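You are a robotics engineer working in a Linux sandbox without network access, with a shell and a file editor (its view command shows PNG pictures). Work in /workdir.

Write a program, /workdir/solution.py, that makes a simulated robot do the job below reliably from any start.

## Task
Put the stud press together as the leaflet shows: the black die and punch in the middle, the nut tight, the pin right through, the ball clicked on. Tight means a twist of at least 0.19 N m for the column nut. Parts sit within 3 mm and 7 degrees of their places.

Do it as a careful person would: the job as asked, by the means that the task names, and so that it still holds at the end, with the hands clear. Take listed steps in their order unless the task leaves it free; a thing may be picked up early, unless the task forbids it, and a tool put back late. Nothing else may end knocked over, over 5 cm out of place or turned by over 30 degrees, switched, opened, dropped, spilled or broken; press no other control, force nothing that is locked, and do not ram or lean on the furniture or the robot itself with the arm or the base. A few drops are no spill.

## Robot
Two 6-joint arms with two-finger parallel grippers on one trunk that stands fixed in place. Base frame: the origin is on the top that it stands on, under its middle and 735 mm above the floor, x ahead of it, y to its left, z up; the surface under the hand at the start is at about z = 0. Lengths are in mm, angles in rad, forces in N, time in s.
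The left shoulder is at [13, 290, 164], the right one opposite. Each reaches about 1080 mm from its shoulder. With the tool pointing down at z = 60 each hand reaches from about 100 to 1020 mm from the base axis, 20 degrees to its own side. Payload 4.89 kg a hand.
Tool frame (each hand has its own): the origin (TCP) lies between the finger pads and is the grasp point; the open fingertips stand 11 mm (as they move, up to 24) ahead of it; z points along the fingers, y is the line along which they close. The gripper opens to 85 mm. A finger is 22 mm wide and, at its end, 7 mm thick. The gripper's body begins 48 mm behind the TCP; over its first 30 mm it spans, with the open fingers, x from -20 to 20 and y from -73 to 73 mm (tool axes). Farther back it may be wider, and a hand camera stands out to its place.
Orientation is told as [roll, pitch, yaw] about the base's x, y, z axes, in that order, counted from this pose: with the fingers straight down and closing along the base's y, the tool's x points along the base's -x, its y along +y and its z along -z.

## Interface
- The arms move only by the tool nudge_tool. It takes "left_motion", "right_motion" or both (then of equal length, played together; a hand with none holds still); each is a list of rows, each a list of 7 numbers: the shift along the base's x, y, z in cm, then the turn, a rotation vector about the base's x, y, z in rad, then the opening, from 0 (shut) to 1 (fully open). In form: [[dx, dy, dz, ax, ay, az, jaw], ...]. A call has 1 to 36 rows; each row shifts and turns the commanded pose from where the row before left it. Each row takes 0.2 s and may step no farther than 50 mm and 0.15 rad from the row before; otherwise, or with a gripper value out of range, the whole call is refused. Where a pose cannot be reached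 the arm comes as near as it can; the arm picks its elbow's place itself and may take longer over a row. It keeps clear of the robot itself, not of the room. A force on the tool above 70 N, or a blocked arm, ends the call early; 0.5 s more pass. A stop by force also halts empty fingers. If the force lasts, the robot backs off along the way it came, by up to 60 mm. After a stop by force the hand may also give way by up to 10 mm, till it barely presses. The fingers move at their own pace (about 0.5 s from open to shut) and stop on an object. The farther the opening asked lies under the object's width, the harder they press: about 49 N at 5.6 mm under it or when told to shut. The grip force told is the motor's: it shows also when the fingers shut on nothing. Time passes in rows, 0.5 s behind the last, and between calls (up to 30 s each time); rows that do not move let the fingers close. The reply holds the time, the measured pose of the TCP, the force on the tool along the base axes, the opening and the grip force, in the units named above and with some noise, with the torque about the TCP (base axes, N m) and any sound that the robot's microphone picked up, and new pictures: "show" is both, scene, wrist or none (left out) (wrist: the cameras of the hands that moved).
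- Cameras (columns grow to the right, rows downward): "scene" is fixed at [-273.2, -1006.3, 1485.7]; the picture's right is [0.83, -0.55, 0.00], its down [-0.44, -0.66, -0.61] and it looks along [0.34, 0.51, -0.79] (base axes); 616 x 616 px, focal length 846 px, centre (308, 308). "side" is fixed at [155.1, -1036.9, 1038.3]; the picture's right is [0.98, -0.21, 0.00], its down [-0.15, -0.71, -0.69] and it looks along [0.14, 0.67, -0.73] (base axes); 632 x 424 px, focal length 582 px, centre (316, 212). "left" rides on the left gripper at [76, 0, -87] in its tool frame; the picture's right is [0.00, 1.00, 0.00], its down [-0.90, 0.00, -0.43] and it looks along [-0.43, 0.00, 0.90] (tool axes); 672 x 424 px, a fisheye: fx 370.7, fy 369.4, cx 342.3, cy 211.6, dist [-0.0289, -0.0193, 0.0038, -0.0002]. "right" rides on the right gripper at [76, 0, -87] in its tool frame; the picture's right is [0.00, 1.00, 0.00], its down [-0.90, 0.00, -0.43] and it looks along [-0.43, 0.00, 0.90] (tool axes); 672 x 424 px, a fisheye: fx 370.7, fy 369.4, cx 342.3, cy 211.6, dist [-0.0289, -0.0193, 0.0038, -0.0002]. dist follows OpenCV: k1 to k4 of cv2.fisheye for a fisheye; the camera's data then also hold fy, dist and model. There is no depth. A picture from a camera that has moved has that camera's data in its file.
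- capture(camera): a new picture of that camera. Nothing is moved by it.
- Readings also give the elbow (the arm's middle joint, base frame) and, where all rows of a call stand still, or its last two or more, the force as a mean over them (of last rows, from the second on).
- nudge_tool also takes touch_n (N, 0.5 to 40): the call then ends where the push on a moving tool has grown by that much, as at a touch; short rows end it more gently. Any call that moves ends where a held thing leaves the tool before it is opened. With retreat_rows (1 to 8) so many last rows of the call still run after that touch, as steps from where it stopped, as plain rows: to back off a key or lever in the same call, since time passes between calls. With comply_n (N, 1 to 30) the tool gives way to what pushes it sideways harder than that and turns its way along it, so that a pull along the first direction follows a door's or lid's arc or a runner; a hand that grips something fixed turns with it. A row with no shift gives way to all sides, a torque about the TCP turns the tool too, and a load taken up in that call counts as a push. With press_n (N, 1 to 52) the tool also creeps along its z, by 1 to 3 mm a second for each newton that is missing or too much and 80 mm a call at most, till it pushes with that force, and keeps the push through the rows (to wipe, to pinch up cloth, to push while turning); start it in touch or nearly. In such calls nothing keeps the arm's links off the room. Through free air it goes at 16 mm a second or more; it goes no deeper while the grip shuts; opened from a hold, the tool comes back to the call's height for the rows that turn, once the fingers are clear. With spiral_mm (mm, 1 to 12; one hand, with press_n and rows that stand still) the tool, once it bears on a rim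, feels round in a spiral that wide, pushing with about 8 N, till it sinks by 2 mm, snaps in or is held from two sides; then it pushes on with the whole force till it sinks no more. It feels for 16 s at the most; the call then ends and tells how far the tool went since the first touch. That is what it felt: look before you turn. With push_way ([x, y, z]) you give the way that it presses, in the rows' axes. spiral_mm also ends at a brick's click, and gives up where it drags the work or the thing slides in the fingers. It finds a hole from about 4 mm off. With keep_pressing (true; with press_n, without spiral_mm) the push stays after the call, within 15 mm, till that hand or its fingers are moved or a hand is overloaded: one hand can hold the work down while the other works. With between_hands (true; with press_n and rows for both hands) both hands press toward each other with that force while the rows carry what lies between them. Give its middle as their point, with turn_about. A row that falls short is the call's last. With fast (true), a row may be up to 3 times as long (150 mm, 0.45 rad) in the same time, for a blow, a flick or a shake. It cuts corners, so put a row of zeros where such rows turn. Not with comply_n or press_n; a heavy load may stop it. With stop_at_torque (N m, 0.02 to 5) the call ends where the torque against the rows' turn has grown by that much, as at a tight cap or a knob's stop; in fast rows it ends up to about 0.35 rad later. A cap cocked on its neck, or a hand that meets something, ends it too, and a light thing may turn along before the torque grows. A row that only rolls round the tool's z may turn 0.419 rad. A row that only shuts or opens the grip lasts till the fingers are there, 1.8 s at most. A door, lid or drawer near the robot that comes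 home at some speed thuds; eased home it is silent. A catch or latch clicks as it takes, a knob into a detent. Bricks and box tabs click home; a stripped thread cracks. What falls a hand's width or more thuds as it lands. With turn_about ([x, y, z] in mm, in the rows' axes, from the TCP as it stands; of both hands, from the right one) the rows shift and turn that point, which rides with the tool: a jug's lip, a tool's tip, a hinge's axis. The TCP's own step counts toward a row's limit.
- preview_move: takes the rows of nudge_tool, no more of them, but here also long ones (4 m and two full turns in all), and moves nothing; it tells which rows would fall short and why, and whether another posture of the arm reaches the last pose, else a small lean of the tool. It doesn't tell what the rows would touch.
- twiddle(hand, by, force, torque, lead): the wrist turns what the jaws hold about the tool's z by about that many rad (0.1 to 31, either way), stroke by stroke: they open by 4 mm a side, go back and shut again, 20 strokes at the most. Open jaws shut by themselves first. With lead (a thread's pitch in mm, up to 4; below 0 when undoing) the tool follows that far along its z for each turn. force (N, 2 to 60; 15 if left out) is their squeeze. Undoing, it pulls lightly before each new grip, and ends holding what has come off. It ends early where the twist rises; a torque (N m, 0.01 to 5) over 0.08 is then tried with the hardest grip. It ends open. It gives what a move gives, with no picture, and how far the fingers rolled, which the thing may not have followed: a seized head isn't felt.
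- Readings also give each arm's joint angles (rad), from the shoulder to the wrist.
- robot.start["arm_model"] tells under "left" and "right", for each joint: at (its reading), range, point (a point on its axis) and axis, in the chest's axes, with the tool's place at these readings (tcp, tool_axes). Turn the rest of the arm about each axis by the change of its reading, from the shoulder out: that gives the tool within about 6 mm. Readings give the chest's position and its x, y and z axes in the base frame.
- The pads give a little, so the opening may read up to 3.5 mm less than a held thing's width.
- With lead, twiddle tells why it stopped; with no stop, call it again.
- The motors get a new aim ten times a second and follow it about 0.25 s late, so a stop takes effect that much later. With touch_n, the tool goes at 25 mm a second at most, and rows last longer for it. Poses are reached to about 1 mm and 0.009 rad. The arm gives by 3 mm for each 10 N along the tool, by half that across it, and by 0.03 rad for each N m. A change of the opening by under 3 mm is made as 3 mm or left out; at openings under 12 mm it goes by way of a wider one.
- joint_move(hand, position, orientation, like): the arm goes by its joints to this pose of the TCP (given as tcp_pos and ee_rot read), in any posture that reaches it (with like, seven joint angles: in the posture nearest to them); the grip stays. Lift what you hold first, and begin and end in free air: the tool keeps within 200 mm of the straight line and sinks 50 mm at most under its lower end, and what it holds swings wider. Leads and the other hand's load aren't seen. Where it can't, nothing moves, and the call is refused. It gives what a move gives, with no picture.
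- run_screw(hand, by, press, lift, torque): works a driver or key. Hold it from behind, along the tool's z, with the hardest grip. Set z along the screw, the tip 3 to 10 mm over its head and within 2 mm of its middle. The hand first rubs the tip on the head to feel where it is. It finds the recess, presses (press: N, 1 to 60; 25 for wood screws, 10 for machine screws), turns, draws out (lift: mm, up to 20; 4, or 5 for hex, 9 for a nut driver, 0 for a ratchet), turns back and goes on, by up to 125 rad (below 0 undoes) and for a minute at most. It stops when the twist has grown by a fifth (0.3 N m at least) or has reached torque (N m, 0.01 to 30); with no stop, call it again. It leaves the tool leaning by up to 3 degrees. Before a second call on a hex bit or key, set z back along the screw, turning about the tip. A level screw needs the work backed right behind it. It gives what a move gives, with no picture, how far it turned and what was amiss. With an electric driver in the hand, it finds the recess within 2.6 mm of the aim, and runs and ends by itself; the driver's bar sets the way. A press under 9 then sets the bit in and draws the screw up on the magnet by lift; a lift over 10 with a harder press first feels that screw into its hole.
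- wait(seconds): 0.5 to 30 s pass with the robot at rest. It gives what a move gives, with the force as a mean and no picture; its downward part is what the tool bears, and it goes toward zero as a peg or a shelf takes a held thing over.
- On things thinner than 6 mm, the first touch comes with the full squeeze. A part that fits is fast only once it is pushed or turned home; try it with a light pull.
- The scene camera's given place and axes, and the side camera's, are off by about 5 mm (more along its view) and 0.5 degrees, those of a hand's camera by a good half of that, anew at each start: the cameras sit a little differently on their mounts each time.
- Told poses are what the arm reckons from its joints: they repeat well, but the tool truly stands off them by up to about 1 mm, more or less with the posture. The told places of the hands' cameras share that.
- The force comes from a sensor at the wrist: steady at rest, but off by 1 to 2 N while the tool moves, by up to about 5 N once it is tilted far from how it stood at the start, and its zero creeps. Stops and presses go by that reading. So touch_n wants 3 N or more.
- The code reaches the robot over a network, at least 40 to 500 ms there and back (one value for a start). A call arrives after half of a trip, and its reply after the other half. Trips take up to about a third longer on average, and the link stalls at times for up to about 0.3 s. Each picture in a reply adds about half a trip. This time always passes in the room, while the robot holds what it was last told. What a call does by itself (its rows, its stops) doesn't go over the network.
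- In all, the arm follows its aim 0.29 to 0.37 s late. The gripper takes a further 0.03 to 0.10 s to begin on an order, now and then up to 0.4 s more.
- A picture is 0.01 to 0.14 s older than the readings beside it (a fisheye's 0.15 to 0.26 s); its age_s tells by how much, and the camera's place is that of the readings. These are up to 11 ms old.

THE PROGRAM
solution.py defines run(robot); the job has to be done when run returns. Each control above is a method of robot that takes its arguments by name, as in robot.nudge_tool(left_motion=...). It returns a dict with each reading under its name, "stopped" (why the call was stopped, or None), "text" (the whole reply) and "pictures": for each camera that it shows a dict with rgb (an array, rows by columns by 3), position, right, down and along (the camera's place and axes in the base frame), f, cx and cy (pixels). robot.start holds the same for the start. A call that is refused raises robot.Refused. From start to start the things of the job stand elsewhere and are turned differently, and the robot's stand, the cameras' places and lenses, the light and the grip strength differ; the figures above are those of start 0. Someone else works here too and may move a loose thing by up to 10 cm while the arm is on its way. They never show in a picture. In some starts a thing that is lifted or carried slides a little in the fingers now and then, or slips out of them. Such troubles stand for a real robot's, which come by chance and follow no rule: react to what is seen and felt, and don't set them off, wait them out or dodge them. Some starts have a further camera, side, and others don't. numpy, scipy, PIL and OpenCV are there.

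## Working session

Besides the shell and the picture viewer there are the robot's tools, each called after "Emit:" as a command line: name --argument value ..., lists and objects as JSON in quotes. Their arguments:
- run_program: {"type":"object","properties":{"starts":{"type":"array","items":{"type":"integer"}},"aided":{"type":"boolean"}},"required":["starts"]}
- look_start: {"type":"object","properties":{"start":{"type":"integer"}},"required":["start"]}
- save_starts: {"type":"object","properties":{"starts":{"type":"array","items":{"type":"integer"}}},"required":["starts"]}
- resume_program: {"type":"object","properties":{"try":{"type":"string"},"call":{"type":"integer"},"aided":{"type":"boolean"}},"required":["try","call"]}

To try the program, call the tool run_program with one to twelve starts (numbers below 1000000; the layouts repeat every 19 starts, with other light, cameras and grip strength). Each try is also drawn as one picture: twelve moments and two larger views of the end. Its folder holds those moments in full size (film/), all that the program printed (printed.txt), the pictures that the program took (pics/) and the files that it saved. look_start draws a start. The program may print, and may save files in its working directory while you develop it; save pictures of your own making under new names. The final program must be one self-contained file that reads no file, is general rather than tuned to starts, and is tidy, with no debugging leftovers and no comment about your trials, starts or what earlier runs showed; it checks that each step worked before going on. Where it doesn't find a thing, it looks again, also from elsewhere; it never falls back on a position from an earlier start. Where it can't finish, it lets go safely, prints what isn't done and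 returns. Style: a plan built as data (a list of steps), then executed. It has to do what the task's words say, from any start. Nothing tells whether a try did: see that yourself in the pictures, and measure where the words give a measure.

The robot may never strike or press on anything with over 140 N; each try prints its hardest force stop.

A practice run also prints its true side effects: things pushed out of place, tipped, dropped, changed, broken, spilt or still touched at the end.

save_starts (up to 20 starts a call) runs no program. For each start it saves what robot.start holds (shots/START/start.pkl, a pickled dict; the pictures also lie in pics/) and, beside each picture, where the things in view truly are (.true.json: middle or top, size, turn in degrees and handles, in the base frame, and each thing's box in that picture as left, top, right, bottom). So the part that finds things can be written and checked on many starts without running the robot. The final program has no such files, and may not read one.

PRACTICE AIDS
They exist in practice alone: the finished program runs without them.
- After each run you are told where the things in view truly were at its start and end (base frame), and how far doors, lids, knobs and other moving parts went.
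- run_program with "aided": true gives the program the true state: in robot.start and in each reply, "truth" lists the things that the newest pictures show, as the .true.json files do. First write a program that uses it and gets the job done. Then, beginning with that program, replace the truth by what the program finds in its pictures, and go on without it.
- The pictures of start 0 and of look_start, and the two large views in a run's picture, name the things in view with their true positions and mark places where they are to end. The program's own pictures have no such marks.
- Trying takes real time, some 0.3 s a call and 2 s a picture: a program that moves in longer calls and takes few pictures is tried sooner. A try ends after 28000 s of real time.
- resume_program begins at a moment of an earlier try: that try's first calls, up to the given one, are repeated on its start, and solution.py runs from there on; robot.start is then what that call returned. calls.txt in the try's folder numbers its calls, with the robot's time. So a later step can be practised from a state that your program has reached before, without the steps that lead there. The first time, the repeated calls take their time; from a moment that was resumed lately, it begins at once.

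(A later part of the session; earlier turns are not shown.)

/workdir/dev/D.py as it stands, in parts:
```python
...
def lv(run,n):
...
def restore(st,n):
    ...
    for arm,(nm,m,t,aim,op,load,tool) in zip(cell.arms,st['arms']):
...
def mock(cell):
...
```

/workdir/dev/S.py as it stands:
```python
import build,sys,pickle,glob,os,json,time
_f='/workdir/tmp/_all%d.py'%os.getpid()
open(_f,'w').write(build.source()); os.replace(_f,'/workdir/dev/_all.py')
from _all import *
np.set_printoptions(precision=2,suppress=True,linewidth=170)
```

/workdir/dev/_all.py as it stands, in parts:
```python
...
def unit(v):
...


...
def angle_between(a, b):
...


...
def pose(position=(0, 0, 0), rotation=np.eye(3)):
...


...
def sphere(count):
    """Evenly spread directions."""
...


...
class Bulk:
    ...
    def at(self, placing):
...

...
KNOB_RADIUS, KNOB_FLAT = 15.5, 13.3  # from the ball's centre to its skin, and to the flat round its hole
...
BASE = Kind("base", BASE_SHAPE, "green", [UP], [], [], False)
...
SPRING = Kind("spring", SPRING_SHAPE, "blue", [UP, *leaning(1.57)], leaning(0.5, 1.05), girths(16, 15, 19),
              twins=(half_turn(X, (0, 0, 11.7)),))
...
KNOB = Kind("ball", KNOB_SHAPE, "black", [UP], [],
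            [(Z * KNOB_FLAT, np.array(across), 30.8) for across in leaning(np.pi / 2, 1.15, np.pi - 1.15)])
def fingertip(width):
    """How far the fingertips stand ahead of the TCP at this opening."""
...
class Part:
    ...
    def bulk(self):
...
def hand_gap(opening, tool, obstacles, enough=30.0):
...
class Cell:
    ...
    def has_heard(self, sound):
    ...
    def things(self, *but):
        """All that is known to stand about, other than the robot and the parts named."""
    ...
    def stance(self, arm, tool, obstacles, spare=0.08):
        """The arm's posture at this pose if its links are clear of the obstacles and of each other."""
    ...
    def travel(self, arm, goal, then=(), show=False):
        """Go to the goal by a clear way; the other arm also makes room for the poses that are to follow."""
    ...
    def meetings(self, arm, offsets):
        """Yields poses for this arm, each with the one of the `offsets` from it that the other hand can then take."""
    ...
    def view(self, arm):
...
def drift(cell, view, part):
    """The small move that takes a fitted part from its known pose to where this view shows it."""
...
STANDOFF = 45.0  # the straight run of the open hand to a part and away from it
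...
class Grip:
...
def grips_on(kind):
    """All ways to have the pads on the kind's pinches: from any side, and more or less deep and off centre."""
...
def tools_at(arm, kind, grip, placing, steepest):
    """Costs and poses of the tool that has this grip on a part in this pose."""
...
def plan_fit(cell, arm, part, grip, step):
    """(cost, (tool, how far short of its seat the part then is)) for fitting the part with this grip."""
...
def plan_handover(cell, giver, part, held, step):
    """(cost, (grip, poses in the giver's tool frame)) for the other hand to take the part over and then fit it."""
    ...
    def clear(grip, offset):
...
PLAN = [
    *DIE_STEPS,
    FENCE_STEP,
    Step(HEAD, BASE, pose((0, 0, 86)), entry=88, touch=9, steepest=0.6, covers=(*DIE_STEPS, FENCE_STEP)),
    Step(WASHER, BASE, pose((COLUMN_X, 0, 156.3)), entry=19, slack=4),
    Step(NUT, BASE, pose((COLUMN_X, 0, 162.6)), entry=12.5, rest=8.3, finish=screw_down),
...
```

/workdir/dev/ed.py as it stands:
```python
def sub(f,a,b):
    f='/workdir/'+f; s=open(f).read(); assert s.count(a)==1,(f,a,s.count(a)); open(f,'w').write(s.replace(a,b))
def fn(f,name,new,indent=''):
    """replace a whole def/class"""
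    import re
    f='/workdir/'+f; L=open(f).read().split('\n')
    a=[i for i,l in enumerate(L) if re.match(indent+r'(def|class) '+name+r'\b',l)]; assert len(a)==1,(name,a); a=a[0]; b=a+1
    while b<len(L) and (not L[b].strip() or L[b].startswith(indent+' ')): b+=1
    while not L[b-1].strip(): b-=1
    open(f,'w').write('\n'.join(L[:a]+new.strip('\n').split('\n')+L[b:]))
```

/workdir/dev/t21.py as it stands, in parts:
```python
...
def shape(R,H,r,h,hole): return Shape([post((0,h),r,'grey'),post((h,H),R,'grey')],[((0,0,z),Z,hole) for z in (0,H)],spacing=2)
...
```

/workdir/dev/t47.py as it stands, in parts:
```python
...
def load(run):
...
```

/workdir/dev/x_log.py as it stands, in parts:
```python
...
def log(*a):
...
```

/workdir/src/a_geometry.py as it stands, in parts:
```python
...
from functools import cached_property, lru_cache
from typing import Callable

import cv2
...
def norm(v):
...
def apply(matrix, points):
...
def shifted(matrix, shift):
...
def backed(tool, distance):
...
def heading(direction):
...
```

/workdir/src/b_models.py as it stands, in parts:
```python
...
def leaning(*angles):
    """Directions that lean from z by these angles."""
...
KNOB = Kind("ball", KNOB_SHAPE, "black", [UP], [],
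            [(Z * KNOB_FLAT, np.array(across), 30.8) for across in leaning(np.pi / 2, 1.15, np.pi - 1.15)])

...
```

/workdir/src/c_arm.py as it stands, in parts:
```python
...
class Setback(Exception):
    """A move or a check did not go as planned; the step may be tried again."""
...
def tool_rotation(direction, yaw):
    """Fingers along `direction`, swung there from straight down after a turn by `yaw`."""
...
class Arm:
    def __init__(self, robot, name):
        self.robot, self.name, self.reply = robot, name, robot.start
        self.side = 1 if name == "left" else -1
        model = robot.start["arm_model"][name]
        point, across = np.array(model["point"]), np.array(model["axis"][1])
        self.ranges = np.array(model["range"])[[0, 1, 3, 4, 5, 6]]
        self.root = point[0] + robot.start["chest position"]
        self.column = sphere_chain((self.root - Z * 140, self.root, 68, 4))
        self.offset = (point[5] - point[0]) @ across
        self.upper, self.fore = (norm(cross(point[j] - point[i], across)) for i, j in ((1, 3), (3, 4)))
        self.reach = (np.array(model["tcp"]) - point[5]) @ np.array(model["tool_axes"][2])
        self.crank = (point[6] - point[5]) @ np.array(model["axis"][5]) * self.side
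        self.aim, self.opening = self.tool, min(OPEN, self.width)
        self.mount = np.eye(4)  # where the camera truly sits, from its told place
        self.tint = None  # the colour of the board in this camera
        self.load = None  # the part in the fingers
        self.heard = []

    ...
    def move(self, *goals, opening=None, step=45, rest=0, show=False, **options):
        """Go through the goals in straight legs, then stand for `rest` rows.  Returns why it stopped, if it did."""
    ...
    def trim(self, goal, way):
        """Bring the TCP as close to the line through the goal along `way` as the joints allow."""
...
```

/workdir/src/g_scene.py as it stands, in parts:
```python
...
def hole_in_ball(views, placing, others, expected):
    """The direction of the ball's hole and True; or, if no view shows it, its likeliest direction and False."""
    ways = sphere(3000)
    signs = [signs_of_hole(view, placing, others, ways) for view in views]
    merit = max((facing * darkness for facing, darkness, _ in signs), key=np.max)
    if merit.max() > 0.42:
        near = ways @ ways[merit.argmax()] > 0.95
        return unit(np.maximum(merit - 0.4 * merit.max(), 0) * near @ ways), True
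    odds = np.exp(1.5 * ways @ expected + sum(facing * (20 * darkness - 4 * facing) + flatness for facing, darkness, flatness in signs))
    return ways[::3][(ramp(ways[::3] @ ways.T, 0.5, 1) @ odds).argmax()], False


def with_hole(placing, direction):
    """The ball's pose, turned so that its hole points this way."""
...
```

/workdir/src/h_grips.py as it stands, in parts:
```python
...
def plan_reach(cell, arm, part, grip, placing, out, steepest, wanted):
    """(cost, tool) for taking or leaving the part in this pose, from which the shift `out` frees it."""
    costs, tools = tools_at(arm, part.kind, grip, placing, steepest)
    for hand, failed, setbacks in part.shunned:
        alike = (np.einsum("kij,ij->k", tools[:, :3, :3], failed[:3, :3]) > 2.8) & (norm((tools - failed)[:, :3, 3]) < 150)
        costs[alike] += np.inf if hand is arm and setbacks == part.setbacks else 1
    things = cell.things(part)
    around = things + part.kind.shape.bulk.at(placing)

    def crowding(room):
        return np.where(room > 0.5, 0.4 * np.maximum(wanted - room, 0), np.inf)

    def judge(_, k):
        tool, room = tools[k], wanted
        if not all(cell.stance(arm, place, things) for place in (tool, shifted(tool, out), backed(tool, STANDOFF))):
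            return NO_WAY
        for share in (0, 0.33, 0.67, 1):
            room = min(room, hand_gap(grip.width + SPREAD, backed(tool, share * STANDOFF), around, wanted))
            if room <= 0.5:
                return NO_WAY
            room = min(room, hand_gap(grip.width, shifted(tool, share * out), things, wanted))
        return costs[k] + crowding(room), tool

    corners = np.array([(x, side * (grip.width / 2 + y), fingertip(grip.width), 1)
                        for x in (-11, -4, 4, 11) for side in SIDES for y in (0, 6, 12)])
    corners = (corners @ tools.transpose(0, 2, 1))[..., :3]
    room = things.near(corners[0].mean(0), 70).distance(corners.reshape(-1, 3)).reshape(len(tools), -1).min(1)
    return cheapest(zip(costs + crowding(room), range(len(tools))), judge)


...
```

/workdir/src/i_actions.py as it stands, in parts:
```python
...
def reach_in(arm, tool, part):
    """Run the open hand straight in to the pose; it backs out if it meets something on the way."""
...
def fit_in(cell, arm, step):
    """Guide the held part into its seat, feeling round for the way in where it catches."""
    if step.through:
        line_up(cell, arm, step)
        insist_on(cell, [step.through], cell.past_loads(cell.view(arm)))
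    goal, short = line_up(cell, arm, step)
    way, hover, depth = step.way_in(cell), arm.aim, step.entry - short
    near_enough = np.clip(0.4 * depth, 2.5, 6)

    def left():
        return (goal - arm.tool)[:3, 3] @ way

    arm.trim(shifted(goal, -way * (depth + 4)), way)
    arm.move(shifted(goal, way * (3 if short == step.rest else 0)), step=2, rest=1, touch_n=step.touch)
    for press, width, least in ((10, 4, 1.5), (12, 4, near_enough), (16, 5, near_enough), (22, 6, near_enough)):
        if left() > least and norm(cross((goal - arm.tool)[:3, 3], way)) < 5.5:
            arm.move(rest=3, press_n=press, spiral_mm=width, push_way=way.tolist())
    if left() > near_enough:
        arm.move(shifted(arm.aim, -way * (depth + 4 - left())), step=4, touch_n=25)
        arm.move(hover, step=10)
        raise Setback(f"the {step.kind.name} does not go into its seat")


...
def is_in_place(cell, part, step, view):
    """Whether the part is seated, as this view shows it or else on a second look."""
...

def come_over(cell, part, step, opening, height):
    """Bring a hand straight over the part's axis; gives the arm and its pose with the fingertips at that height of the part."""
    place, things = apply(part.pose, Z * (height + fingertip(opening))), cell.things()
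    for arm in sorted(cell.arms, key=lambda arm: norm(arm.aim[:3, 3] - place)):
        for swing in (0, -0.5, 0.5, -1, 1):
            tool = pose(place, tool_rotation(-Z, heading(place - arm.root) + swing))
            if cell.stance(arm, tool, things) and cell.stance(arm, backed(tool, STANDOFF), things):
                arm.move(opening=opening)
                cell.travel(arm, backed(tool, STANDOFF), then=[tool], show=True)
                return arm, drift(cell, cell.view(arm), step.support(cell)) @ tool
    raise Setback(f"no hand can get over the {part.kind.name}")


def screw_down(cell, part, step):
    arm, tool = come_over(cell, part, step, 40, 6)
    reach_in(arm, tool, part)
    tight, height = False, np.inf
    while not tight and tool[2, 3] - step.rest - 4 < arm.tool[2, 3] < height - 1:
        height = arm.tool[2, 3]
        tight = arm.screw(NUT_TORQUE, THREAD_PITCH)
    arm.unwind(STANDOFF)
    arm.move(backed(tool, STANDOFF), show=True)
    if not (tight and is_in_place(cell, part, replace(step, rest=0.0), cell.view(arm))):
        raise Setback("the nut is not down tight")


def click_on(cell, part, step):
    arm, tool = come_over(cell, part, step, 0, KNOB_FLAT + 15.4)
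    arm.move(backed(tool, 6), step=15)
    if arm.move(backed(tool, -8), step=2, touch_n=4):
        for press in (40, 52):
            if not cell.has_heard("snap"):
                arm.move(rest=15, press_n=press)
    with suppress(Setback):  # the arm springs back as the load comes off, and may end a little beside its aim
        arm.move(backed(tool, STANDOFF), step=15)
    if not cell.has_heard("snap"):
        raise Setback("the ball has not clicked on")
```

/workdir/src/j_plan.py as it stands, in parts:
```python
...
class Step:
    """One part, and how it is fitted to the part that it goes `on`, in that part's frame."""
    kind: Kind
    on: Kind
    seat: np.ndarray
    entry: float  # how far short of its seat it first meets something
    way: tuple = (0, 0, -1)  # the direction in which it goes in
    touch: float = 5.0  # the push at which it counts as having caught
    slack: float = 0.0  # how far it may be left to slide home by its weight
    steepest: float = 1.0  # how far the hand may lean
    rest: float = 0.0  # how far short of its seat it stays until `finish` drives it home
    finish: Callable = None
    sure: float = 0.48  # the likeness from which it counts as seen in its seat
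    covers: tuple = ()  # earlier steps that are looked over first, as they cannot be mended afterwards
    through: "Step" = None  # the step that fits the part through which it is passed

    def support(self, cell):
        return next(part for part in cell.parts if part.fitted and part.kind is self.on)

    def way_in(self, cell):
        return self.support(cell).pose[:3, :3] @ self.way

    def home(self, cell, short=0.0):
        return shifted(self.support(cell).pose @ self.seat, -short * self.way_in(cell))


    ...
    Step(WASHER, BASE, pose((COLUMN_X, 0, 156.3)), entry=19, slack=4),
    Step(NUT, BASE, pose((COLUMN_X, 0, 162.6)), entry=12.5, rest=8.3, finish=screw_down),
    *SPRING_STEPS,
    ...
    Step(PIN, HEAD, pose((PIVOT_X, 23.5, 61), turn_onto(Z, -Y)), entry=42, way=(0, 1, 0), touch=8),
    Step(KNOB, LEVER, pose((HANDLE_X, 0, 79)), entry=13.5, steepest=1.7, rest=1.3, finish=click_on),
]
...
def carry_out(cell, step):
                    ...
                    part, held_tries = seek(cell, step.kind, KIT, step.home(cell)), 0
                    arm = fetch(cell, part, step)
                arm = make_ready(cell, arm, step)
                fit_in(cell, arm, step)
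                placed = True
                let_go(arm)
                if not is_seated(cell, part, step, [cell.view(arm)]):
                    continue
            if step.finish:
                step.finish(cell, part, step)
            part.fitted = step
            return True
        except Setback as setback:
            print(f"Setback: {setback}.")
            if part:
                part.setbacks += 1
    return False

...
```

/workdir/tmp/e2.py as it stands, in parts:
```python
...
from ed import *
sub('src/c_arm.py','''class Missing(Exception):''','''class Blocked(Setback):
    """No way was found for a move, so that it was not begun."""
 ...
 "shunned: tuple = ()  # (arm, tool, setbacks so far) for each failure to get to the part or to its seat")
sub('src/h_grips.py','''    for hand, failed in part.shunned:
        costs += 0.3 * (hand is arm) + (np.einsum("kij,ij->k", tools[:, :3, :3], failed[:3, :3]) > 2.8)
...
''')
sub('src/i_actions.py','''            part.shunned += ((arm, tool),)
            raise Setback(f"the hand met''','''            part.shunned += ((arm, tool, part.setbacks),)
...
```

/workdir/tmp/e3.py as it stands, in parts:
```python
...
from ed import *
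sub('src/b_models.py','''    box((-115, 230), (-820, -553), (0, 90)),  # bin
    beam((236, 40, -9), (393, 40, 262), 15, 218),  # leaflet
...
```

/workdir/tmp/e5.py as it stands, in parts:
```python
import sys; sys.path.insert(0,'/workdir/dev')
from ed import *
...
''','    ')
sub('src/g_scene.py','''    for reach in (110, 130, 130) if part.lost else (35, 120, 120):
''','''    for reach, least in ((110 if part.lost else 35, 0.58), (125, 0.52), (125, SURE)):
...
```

```bash
cd /workdir && cat > /tmp/e4.py <<'E'
import sys; sys.path.insert(0,'/workdir/dev')
from ed import *
sub('src/g_scene.py','''    merit = max((facing * darkness for facing, darkness, _ in signs), key=np.max)
    if merit.max() > 0.42:''','''    merit = sum((facing * darkness) ** 2 for facing, darkness, _ in signs)
    if merit.max() > 0.18:''')
sub('src/g_scene.py','merit - 0.4 * merit.max()','merit - 0.2 * merit.max()')
E
python3 /tmp/e4.py && cd dev && cat > t59.py <<'E'
from D import *
run,n=sys.argv[1],int(sys.argv[2])
st=pickle.load(open(f'../runs/{run}/state15.pkl','rb')); cell=restore(st,n); mock(cell)
part=[p for p in cell.parts if p.kind is KNOB][0]; step=PLAN[-1]
g=[g for g in grips_on(KNOB) if g.central and g.pinch==0 and g.hold[2,2]<-.99 and abs(g.cost-1.6/9)<.01][0]
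for arm in cell.arms:
  for x,y,z in [(0,0,1),(.7,0,.7),(-.7,0,.7),(1,0,0),(-1,0,0),(.55,-.78,.29),(-.55,-.78,.29),(-.72,-.68,.16),(0,-.64,.77),(0,.76,.65),(.5,.5,.7),(0,1,0),(.7,.5,-.5),(-.5,0,-.85),(0,.7,-.7),(0,0,-1)]:
    part.grip=replace(g,hold=with_hole(g.hold,unit([x,y,z]))); arm.load=part
    t=time.time(); c,p=plan_fit(cell,arm,part,part.grip,step); t1=time.time()-t
    t=time.time(); c2,h=plan_handover(cell,arm,part,part.grip,step); t2=time.time()-t
    m=None
    if h: m=next(cell.meetings(arm,h[1]),None)
    print(arm.name,(x,y,z),'fit %.2f'%c,p and round(math.degrees(angle_between(p[0][:3,2],-Z))),'%.1fs'%t1,'| over %.2f'%c2,h and (h[0].pinch,(-h[0].hold[:3,2]).round(2),len(h[1]),m is not None),'%.1fs'%t2)
    arm.load=None
E
python3 t59.py 021_start6 6
```

```text
left (0, 0, 1) fit 0.00 0 0.0s | over 2.69 (0, array([-1., -0.,  0.]), 2, True) 0.6s
left (0.7, 0, 0.7) fit 0.65 45 0.0s | over inf None 1.4s
left (-0.7, 0, 0.7) fit 0.65 45 0.0s | over inf None 1.5s
left (1, 0, 0) fit inf None 0.0s | over 0.12 (0, array([-0., -0.,  1.]), 2, True) 0.0s
left (-1, 0, 0) fit 2.57 90 0.0s | over 0.12 (0, array([-0., -0.,  1.]), 2, True) 0.0s
left (0.55, -0.78, 0.29) fit inf None 0.0s | over 1.88 (1, array([ 0.65, -0.41,  0.65]), 1, True) 1.4s
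left (-0.55, -0.78, 0.29) fit inf None 0.0s | over 1.88 (1, array([-0.65, -0.41,  0.65]), 1, True) 1.4s
left (-0.72, -0.68, 0.16) fit inf None 0.0s | over 1.20 (1, array([-0.65, -0.41,  0.65]), 1, True) 0.9s
left (0, -0.64, 0.77) fit 0.70 40 0.1s | over 0.91 (0, array([-0.71, -0.  ,  0.71]), 1, True) 0.1s
left (0, 0.76, 0.65) fit inf None 0.0s | over 0.69 (0, array([-0.5 , -0.  ,  0.87]), 1, True) 0.1s
left (0.5, 0.5, 0.7) fit 0.64 45 0.0s | over inf None 1.3s
left (0, 1, 0) fit inf None 0.0s | over 0.12 (0, array([-0., -0.,  1.]), 2, True) 0.0s
left (0.7, 0.5, -0.5) fit inf None 0.0s | over 0.87 (0, array([-0.26, -0.  ,  0.97]), 1, True) 0.6s
left (-0.5, 0, -0.85) fit inf None 0.0s | over 0.12 (0, array([-0., -0.,  1.]), 2, True) 0.0s
left (0, 0.7, -0.7) fit inf None 0.0s | over 0.12 (0, array([-0., -0.,  1.]), 2, True) 0.0s
left (0, 0, -1) fit inf None 0.0s | over 0.12 (0, array([-0., -0.,  1.]), 2, True) 0.0s
right (0, 0, 1) fit 0.00 0 0.0s | over 2.69 (0, array([-1., -0.,  0.]), 2, True) 0.6s
right (0.7, 0, 0.7) fit 0.65 45 0.0s | over inf None 1.4s
right (-0.7, 0, 0.7) fit 0.65 45 0.0s | over inf None 1.5s
right (1, 0, 0) fit inf None 0.0s | over 0.12 (0, array([-0., -0.,  1.]), 2, True) 0.0s
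right (-1, 0, 0) fit 2.57 90 0.0s | over 0.12 (0, array([-0., -0.,  1.]), 2, True) 0.0s
right (0.55, -0.78, 0.29) fit inf None 0.0s | over 1.88 (1, array([ 0.65, -0.41,  0.65]), 1, True) 1.4s
right (-0.55, -0.78, 0.29) fit inf None 0.0s | over 1.88 (1, array([-0.65, -0.41,  0.65]), 1, True) 1.4s
right (-0.72, -0.68, 0.16) fit inf None 0.0s | over 1.20 (1, array([-0.65, -0.41,  0.65]), 1, True) 0.9s
right (0, -0.64, 0.77) fit 0.70 40 0.1s | over 0.91 (0, array([-0.71, -0.  ,  0.71]), 1, True) 0.1s
right (0, 0.76, 0.65) fit inf None 0.0s | over 0.69 (0, array([-0.5 , -0.  ,  0.87]), 1, True) 0.1s
right (0.5, 0.5, 0.7) fit 0.64 45 0.0s | over inf None 1.3s
right (0, 1, 0) fit inf None 0.0s | over 0.12 (0, array([-0., -0.,  1.]), 2, True) 0.0s
right (0.7, 0.5, -0.5) fit inf None 0.0s | over 0.87 (0, array([-0.26, -0.  ,  0.97]), 1, True) 0.6s
right (-0.5, 0, -0.85) fit inf None 0.0s | over 0.12 (0, array([-0., -0.,  1.]), 2, True) 0.0s
right (0, 0.7, -0.7) fit inf None 0.0s | over 0.12 (0, array([-0., -0.,  1.]), 2, True) 0.0s
right (0, 0, -1) fit inf None 0.0s | over 0.12 (0, array([-0., -0.,  1.]), 2, True) 0.0s
```

```bash
cd /workdir && sed -i 's/entry=13.5, steepest=1.7, rest=1.3/entry=13.5, steepest=1.2, rest=1.3/' src/j_plan.py && cd dev && cat > t60.py <<'E'
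from D import *
run,n=sys.argv[1],int(sys.argv[2])
st=pickle.load(open(f'../runs/{run}/state15.pkl','rb')); cell=restore(st,n); mock(cell)
part=[p for p in cell.parts if p.kind is KNOB][0]; step=PLAN[-1]
g=[g for g in grips_on(KNOB) if g.central and g.pinch==0 and g.hold[2,2]<-.99 and abs(g.cost-1.6/9)<.01][0]
arm=cell.arms[0]; out=Counter()
for w in sphere(160):
    if w[1]<0: continue
    part.grip=replace(g,hold=with_hole(g.hold,w)); arm.load=part
    c,p=plan_fit(cell,arm,part,part.grip,step)
    if p: out['fit']+=1; continue
    c2,h=plan_handover(cell,arm,part,part.grip,step)
    if h and next(cell.meetings(arm,h[1]),None): out['over']+=1
    else: print('none',w,h is not None)
print(out)
E
python3 t60.py 021_start6 6; cat > t61.py <<'E'
from D import *
v=lv('021_start16',83); cell=restore(v.state,16); mock(cell)
arm=[a for a in cell.arms if a.load][0]; part=arm.load
for p in cell.parts:
    if p.fitted and p.kind is not BASE: p.fitted=True
k=[int(l.split()[4]) for l in open('../runs/021_start16/log.txt') if 'STEP' in l and int(l.split()[1][1:])<198][-1]
step=PLAN[k]; print(arm.name,k,step.kind.name,part.grip.hold.round(2))
for rep in range(2):
    print(plan_fit(cell,arm,part,part.grip,step)[0])
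    placing=step.home(cell); costs,tools=tools_at(arm,part.kind,part.grip,placing,1.0); things=cell.things(part); around=things+part.kind.shape.bulk.at(placing)
    for t in tools[::3]: print(bool(cell.stance(arm,t,things)),round(hand_gap(29,t,things,5),2),round(hand_gap(29,t,around,5),2),round(hand_gap(19,t,things,5),2))
    for p in cell.parts:
        if p.kind is SPRING: print(p.pose[:3,3],p.fitted)
    break
E
python3 t61.py; grep -n "STEP 10" -A14 ../runs/021_start16/log.txt | cut -c1-200
```

```text
none [0.12 0.99 0.09] False
none [-0.22  0.95  0.19] False
none [0.93 0.31 0.22] False
none [-0.94  0.07  0.33] False
none [0.17 0.84 0.52] False
none [-0.54  0.63  0.56] False
none [0.57 0.59 0.58] False
none [-0.12  0.78  0.62] False
Counter({'over': 54, 'fit': 18})
right 10 brass punch [[ 0.    1.    0.    0.25]
 [ 1.   -0.   -0.   -1.04]
 [-0.    0.   -1.   68.96]
 [ 0.    0.    0.    1.  ]]
0.40845131790689904
True 4.99 3.91 0.08
True 4.78 3.91 -0.17
True 4.97 3.91 -0.01
True 5 3.91 0.45
True 5 3.91 0.93
True 5 3.91 1.15
True 5 3.91 0.98
False 5 3.91 0.47
[346.39  41.65 101.87] True
[346.31 -10.09 101.87] True
[346.52 -61.8  101.87] True
120:  706 #189 == STEP 10 brass punch rss 318
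121-  713 #191 examine brass punch ['v079', 'v080'] [355.8 -180.1 43.1] moved 1.06 tilt 0 [0.85] cpu1.2
122-  713 #191 choose_pick right lean 0 w 19 cost 0.12 mid [0.0 0.0 36.9] rel 0 cpu0.3
123-  719 #193     like 0.82
124-  723 #195 reach_in corr [-0.3 -0.8 -0.1] miss [-0.1 0.5 -0.1]  cpu0.0
125-  728 #197 pick_up width 19.50 F [0.2 1.0 -1.6] cpu0.1
126-  731 #198 measure_hold v082 d [0.4 -1.1 0.3] rot -0.22 sup 0.62 cpu0.2
127-  731 #198 line_up drift [0.2 -0.1 0.0 -3.6] short 0.00 lean 0 yaw 1.31 cpu0.5
128-  731 #198 is_seated spring True ['v083'] like 0.91 off [0.2 -0.5 -0.7] drift [-0.0 0.0 0.0 -0.5] cpu0.3
129-  731 #198 !! line_up the brass punch, as it sits in the fingers, cannot be brought before its seat
130-  731 #198 !! fit_in the brass punch, as it sits in the fingers, cannot be brought before its seat
131-  741 #202 put_down [375.0 199.6 124.7] cpu0.1
132-  741 #202 !! hand_over the brass punch cannot be fitted as it is held
133-  741 #202 !! make_ready the brass punch cannot be fitted as it is held
134-  749 #204 examine brass punch ['v084', 'v085'] [355.8 -244.9 42.9] moved 0.72 tilt 0 [0.84] cpu1.2
```

```bash
cd /workdir && cat > /tmp/e5.py <<'E'
import sys; sys.path.insert(0,'/workdir/dev')
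from ed import *
sub('src/b_models.py','for across in leaning(np.pi / 2, 1.15, np.pi - 1.15)])','for across in leaning(1.57, 1.37, 1.77, 1.17, 1.97, 1.0, 2.14)])')
sub('src/h_grips.py','''    around = things + part.kind.shape.bulk.at(placing)

    def crowding(room):
        return np.where(room > 0.5,''','''    around = things + part.kind.shape.bulk.at(placing)
    tightest = -0.7 if grip is part.grip else 0.5  # a measured hold is off by the camera's error

    def crowding(room):
        return np.where(room > tightest,''')
sub('src/h_grips.py','if room <= 0.5:','if room <= tightest:')
E
python3 /tmp/e5.py; cd dev; time python3 t60.py 021_start6 6
```

```text
none [-0.94  0.07  0.33] False
none [0.17 0.84 0.52] False
none [-0.12  0.78  0.62] False
Counter({'over': 57, 'fit': 20})
real	0m58.393s
user	0m58.263s
sys	0m0.239s
```

```bash
cd /workdir && cat > /tmp/e6.py <<'E'
import sys; sys.path.insert(0,'/workdir/dev')
from ed import *
fn('src/i_actions.py','come_over','''
def come_over(cell, part, support, opening, height, yaw=None):
    """Bring a hand straight over the part's axis; gives the arm and its pose with the fingertips at that height of the part."""
    place, things = apply(part.pose, Z * (height + fingertip(opening))), cell.things()
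    for arm in sorted(cell.arms, key=lambda arm: norm(arm.aim[:3, 3] - place)):
        for angle in heading(place - arm.root) + np.array([0, -0.5, 0.5, -1, 1]) if yaw is None else [yaw]:
            tool = pose(place, tool_rotation(-Z, angle))
            if cell.stance(arm, tool, things) and cell.stance(arm, backed(tool, STANDOFF), things):
                arm.move(opening=opening)
                cell.travel(arm, backed(tool, STANDOFF), then=[tool], show=True)
                return arm, drift(cell, cell.view(arm), support) @ tool
    raise Setback(f"no hand can get over the {part.kind.name}")
''')
sub('src/i_actions.py','come_over(cell, part, step, 40, 6)','come_over(cell, part, step.support(cell), 40, 6)')
fn('src/i_actions.py','click_on','''
def click_on(cell, part, step):
    if cell.has_heard("snap"):
        return
    arm, tool = come_over(cell, part, step.support(cell), 0, KNOB_FLAT + KNOB_RADIUS)
    arm.move(backed(tool, 6), step=15)
    if arm.move(backed(tool, -8), step=2, touch_n=4):
        for press in (40, 52):
            if not cell.has_heard("snap"):
                arm.move(rest=15, press_n=press)
    with suppress(Setback):  # the arm springs back as the load comes off, and may end a little beside its aim
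        arm.move(backed(tool, STANDOFF), step=15)
    if not cell.has_heard("snap"):
        raise Setback("the ball has not clicked on")


def centre_lever(cell, part, step):
    """Pinch the ball from both sides where it should stand, as the lever has play in its fork."""
    lever, opening = step.support(cell), 55
    lever.pose = lever.fitted.home(cell)
    part.pose = step.home(cell)
    arm, tool = come_over(cell, part, lever.fitted.support(cell), opening, KNOB_FLAT - 4, heading(lever.pose[:3, 0]))
    reach_in(arm, tool, part)
    arm.move(opening=2 * KNOB_RADIUS - 2, rest=4)
    arm.move(opening=opening, rest=2)
    arm.move(backed(tool, STANDOFF), step=15, show=True)
    if not is_in_place(cell, lever, lever.fitted, cell.view(arm)):
        raise Setback("the lever stands askew")
''')
sub('src/i_actions.py','''    arm.trim(shifted(goal, -way * (depth + 4)), way)
''','''    for hand in cell.arms:
        hand.heard.clear()
    arm.trim(shifted(goal, -way * (depth + 4)), way)
''')
sub('src/i_actions.py','((10, 4, 1.5), (12, 4','((10, 4, step.snug), (12, 4')
sub('src/c_arm.py','        self.heard = []','        self.heard = []  # the sounds since a part was last brought to its seat')
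sub('src/j_plan.py','''    slack: float''','''    snug: float = 1.5  # how far short it may stop without being felt in
    slack: float''')
sub('src/j_plan.py','''    finish: Callable = None
''','''    finish: tuple = ()  # what is done to it once it is let go
''')
sub('src/j_plan.py','until `finish` drives it home','until it is driven home')
sub('src/j_plan.py','finish=screw_down','finish=(screw_down,)')
sub('src/j_plan.py','steepest=1.2, rest=1.3, finish=click_on','snug=4, steepest=1.2, rest=1.3, finish=(click_on, centre_lever)')
sub('src/j_plan.py','''            if step.finish:
                step.finish(cell, part, step)''','''            for action in step.finish:
                action(cell, part, step)''')
sub('src/a_geometry.py','from typing import Callable\n','')
E
python3 /tmp/e6.py; ls dev/x_*; cat dev/build.py; cat dev/x_res*.py 2>/dev/null | head -40
```

```text
dev/x_collect.py
dev/x_log.py
dev/x_prev.py
import glob,sys
def source(upto='z'):
    return '\n\n'.join(open(f).read().strip('\n')+'\n' for f in sorted(glob.glob('/workdir/src/*.py')) if f.split('/')[-1][0]<=upto)
if __name__=='__main__':
    extra=''.join('\n\n'+open(f).read() for f in sys.argv[2:])
    open('/workdir/solution.py','w').write(source(sys.argv[1] if len(sys.argv)>1 else 'z')+extra)
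```

```bash
cd /workdir && wc -l src/*.py && python3 dev/build.py z dev/x_log.py && python3 -c "import solution"
```

```text
   304 src/a_geometry.py
   194 src/b_models.py
   207 src/c_arm.py
   226 src/d_vision.py
   198 src/e_finder.py
   250 src/f_cell.py
   199 src/g_scene.py
   148 src/h_grips.py
   281 src/i_actions.py
   123 src/j_plan.py
  2130 total
```

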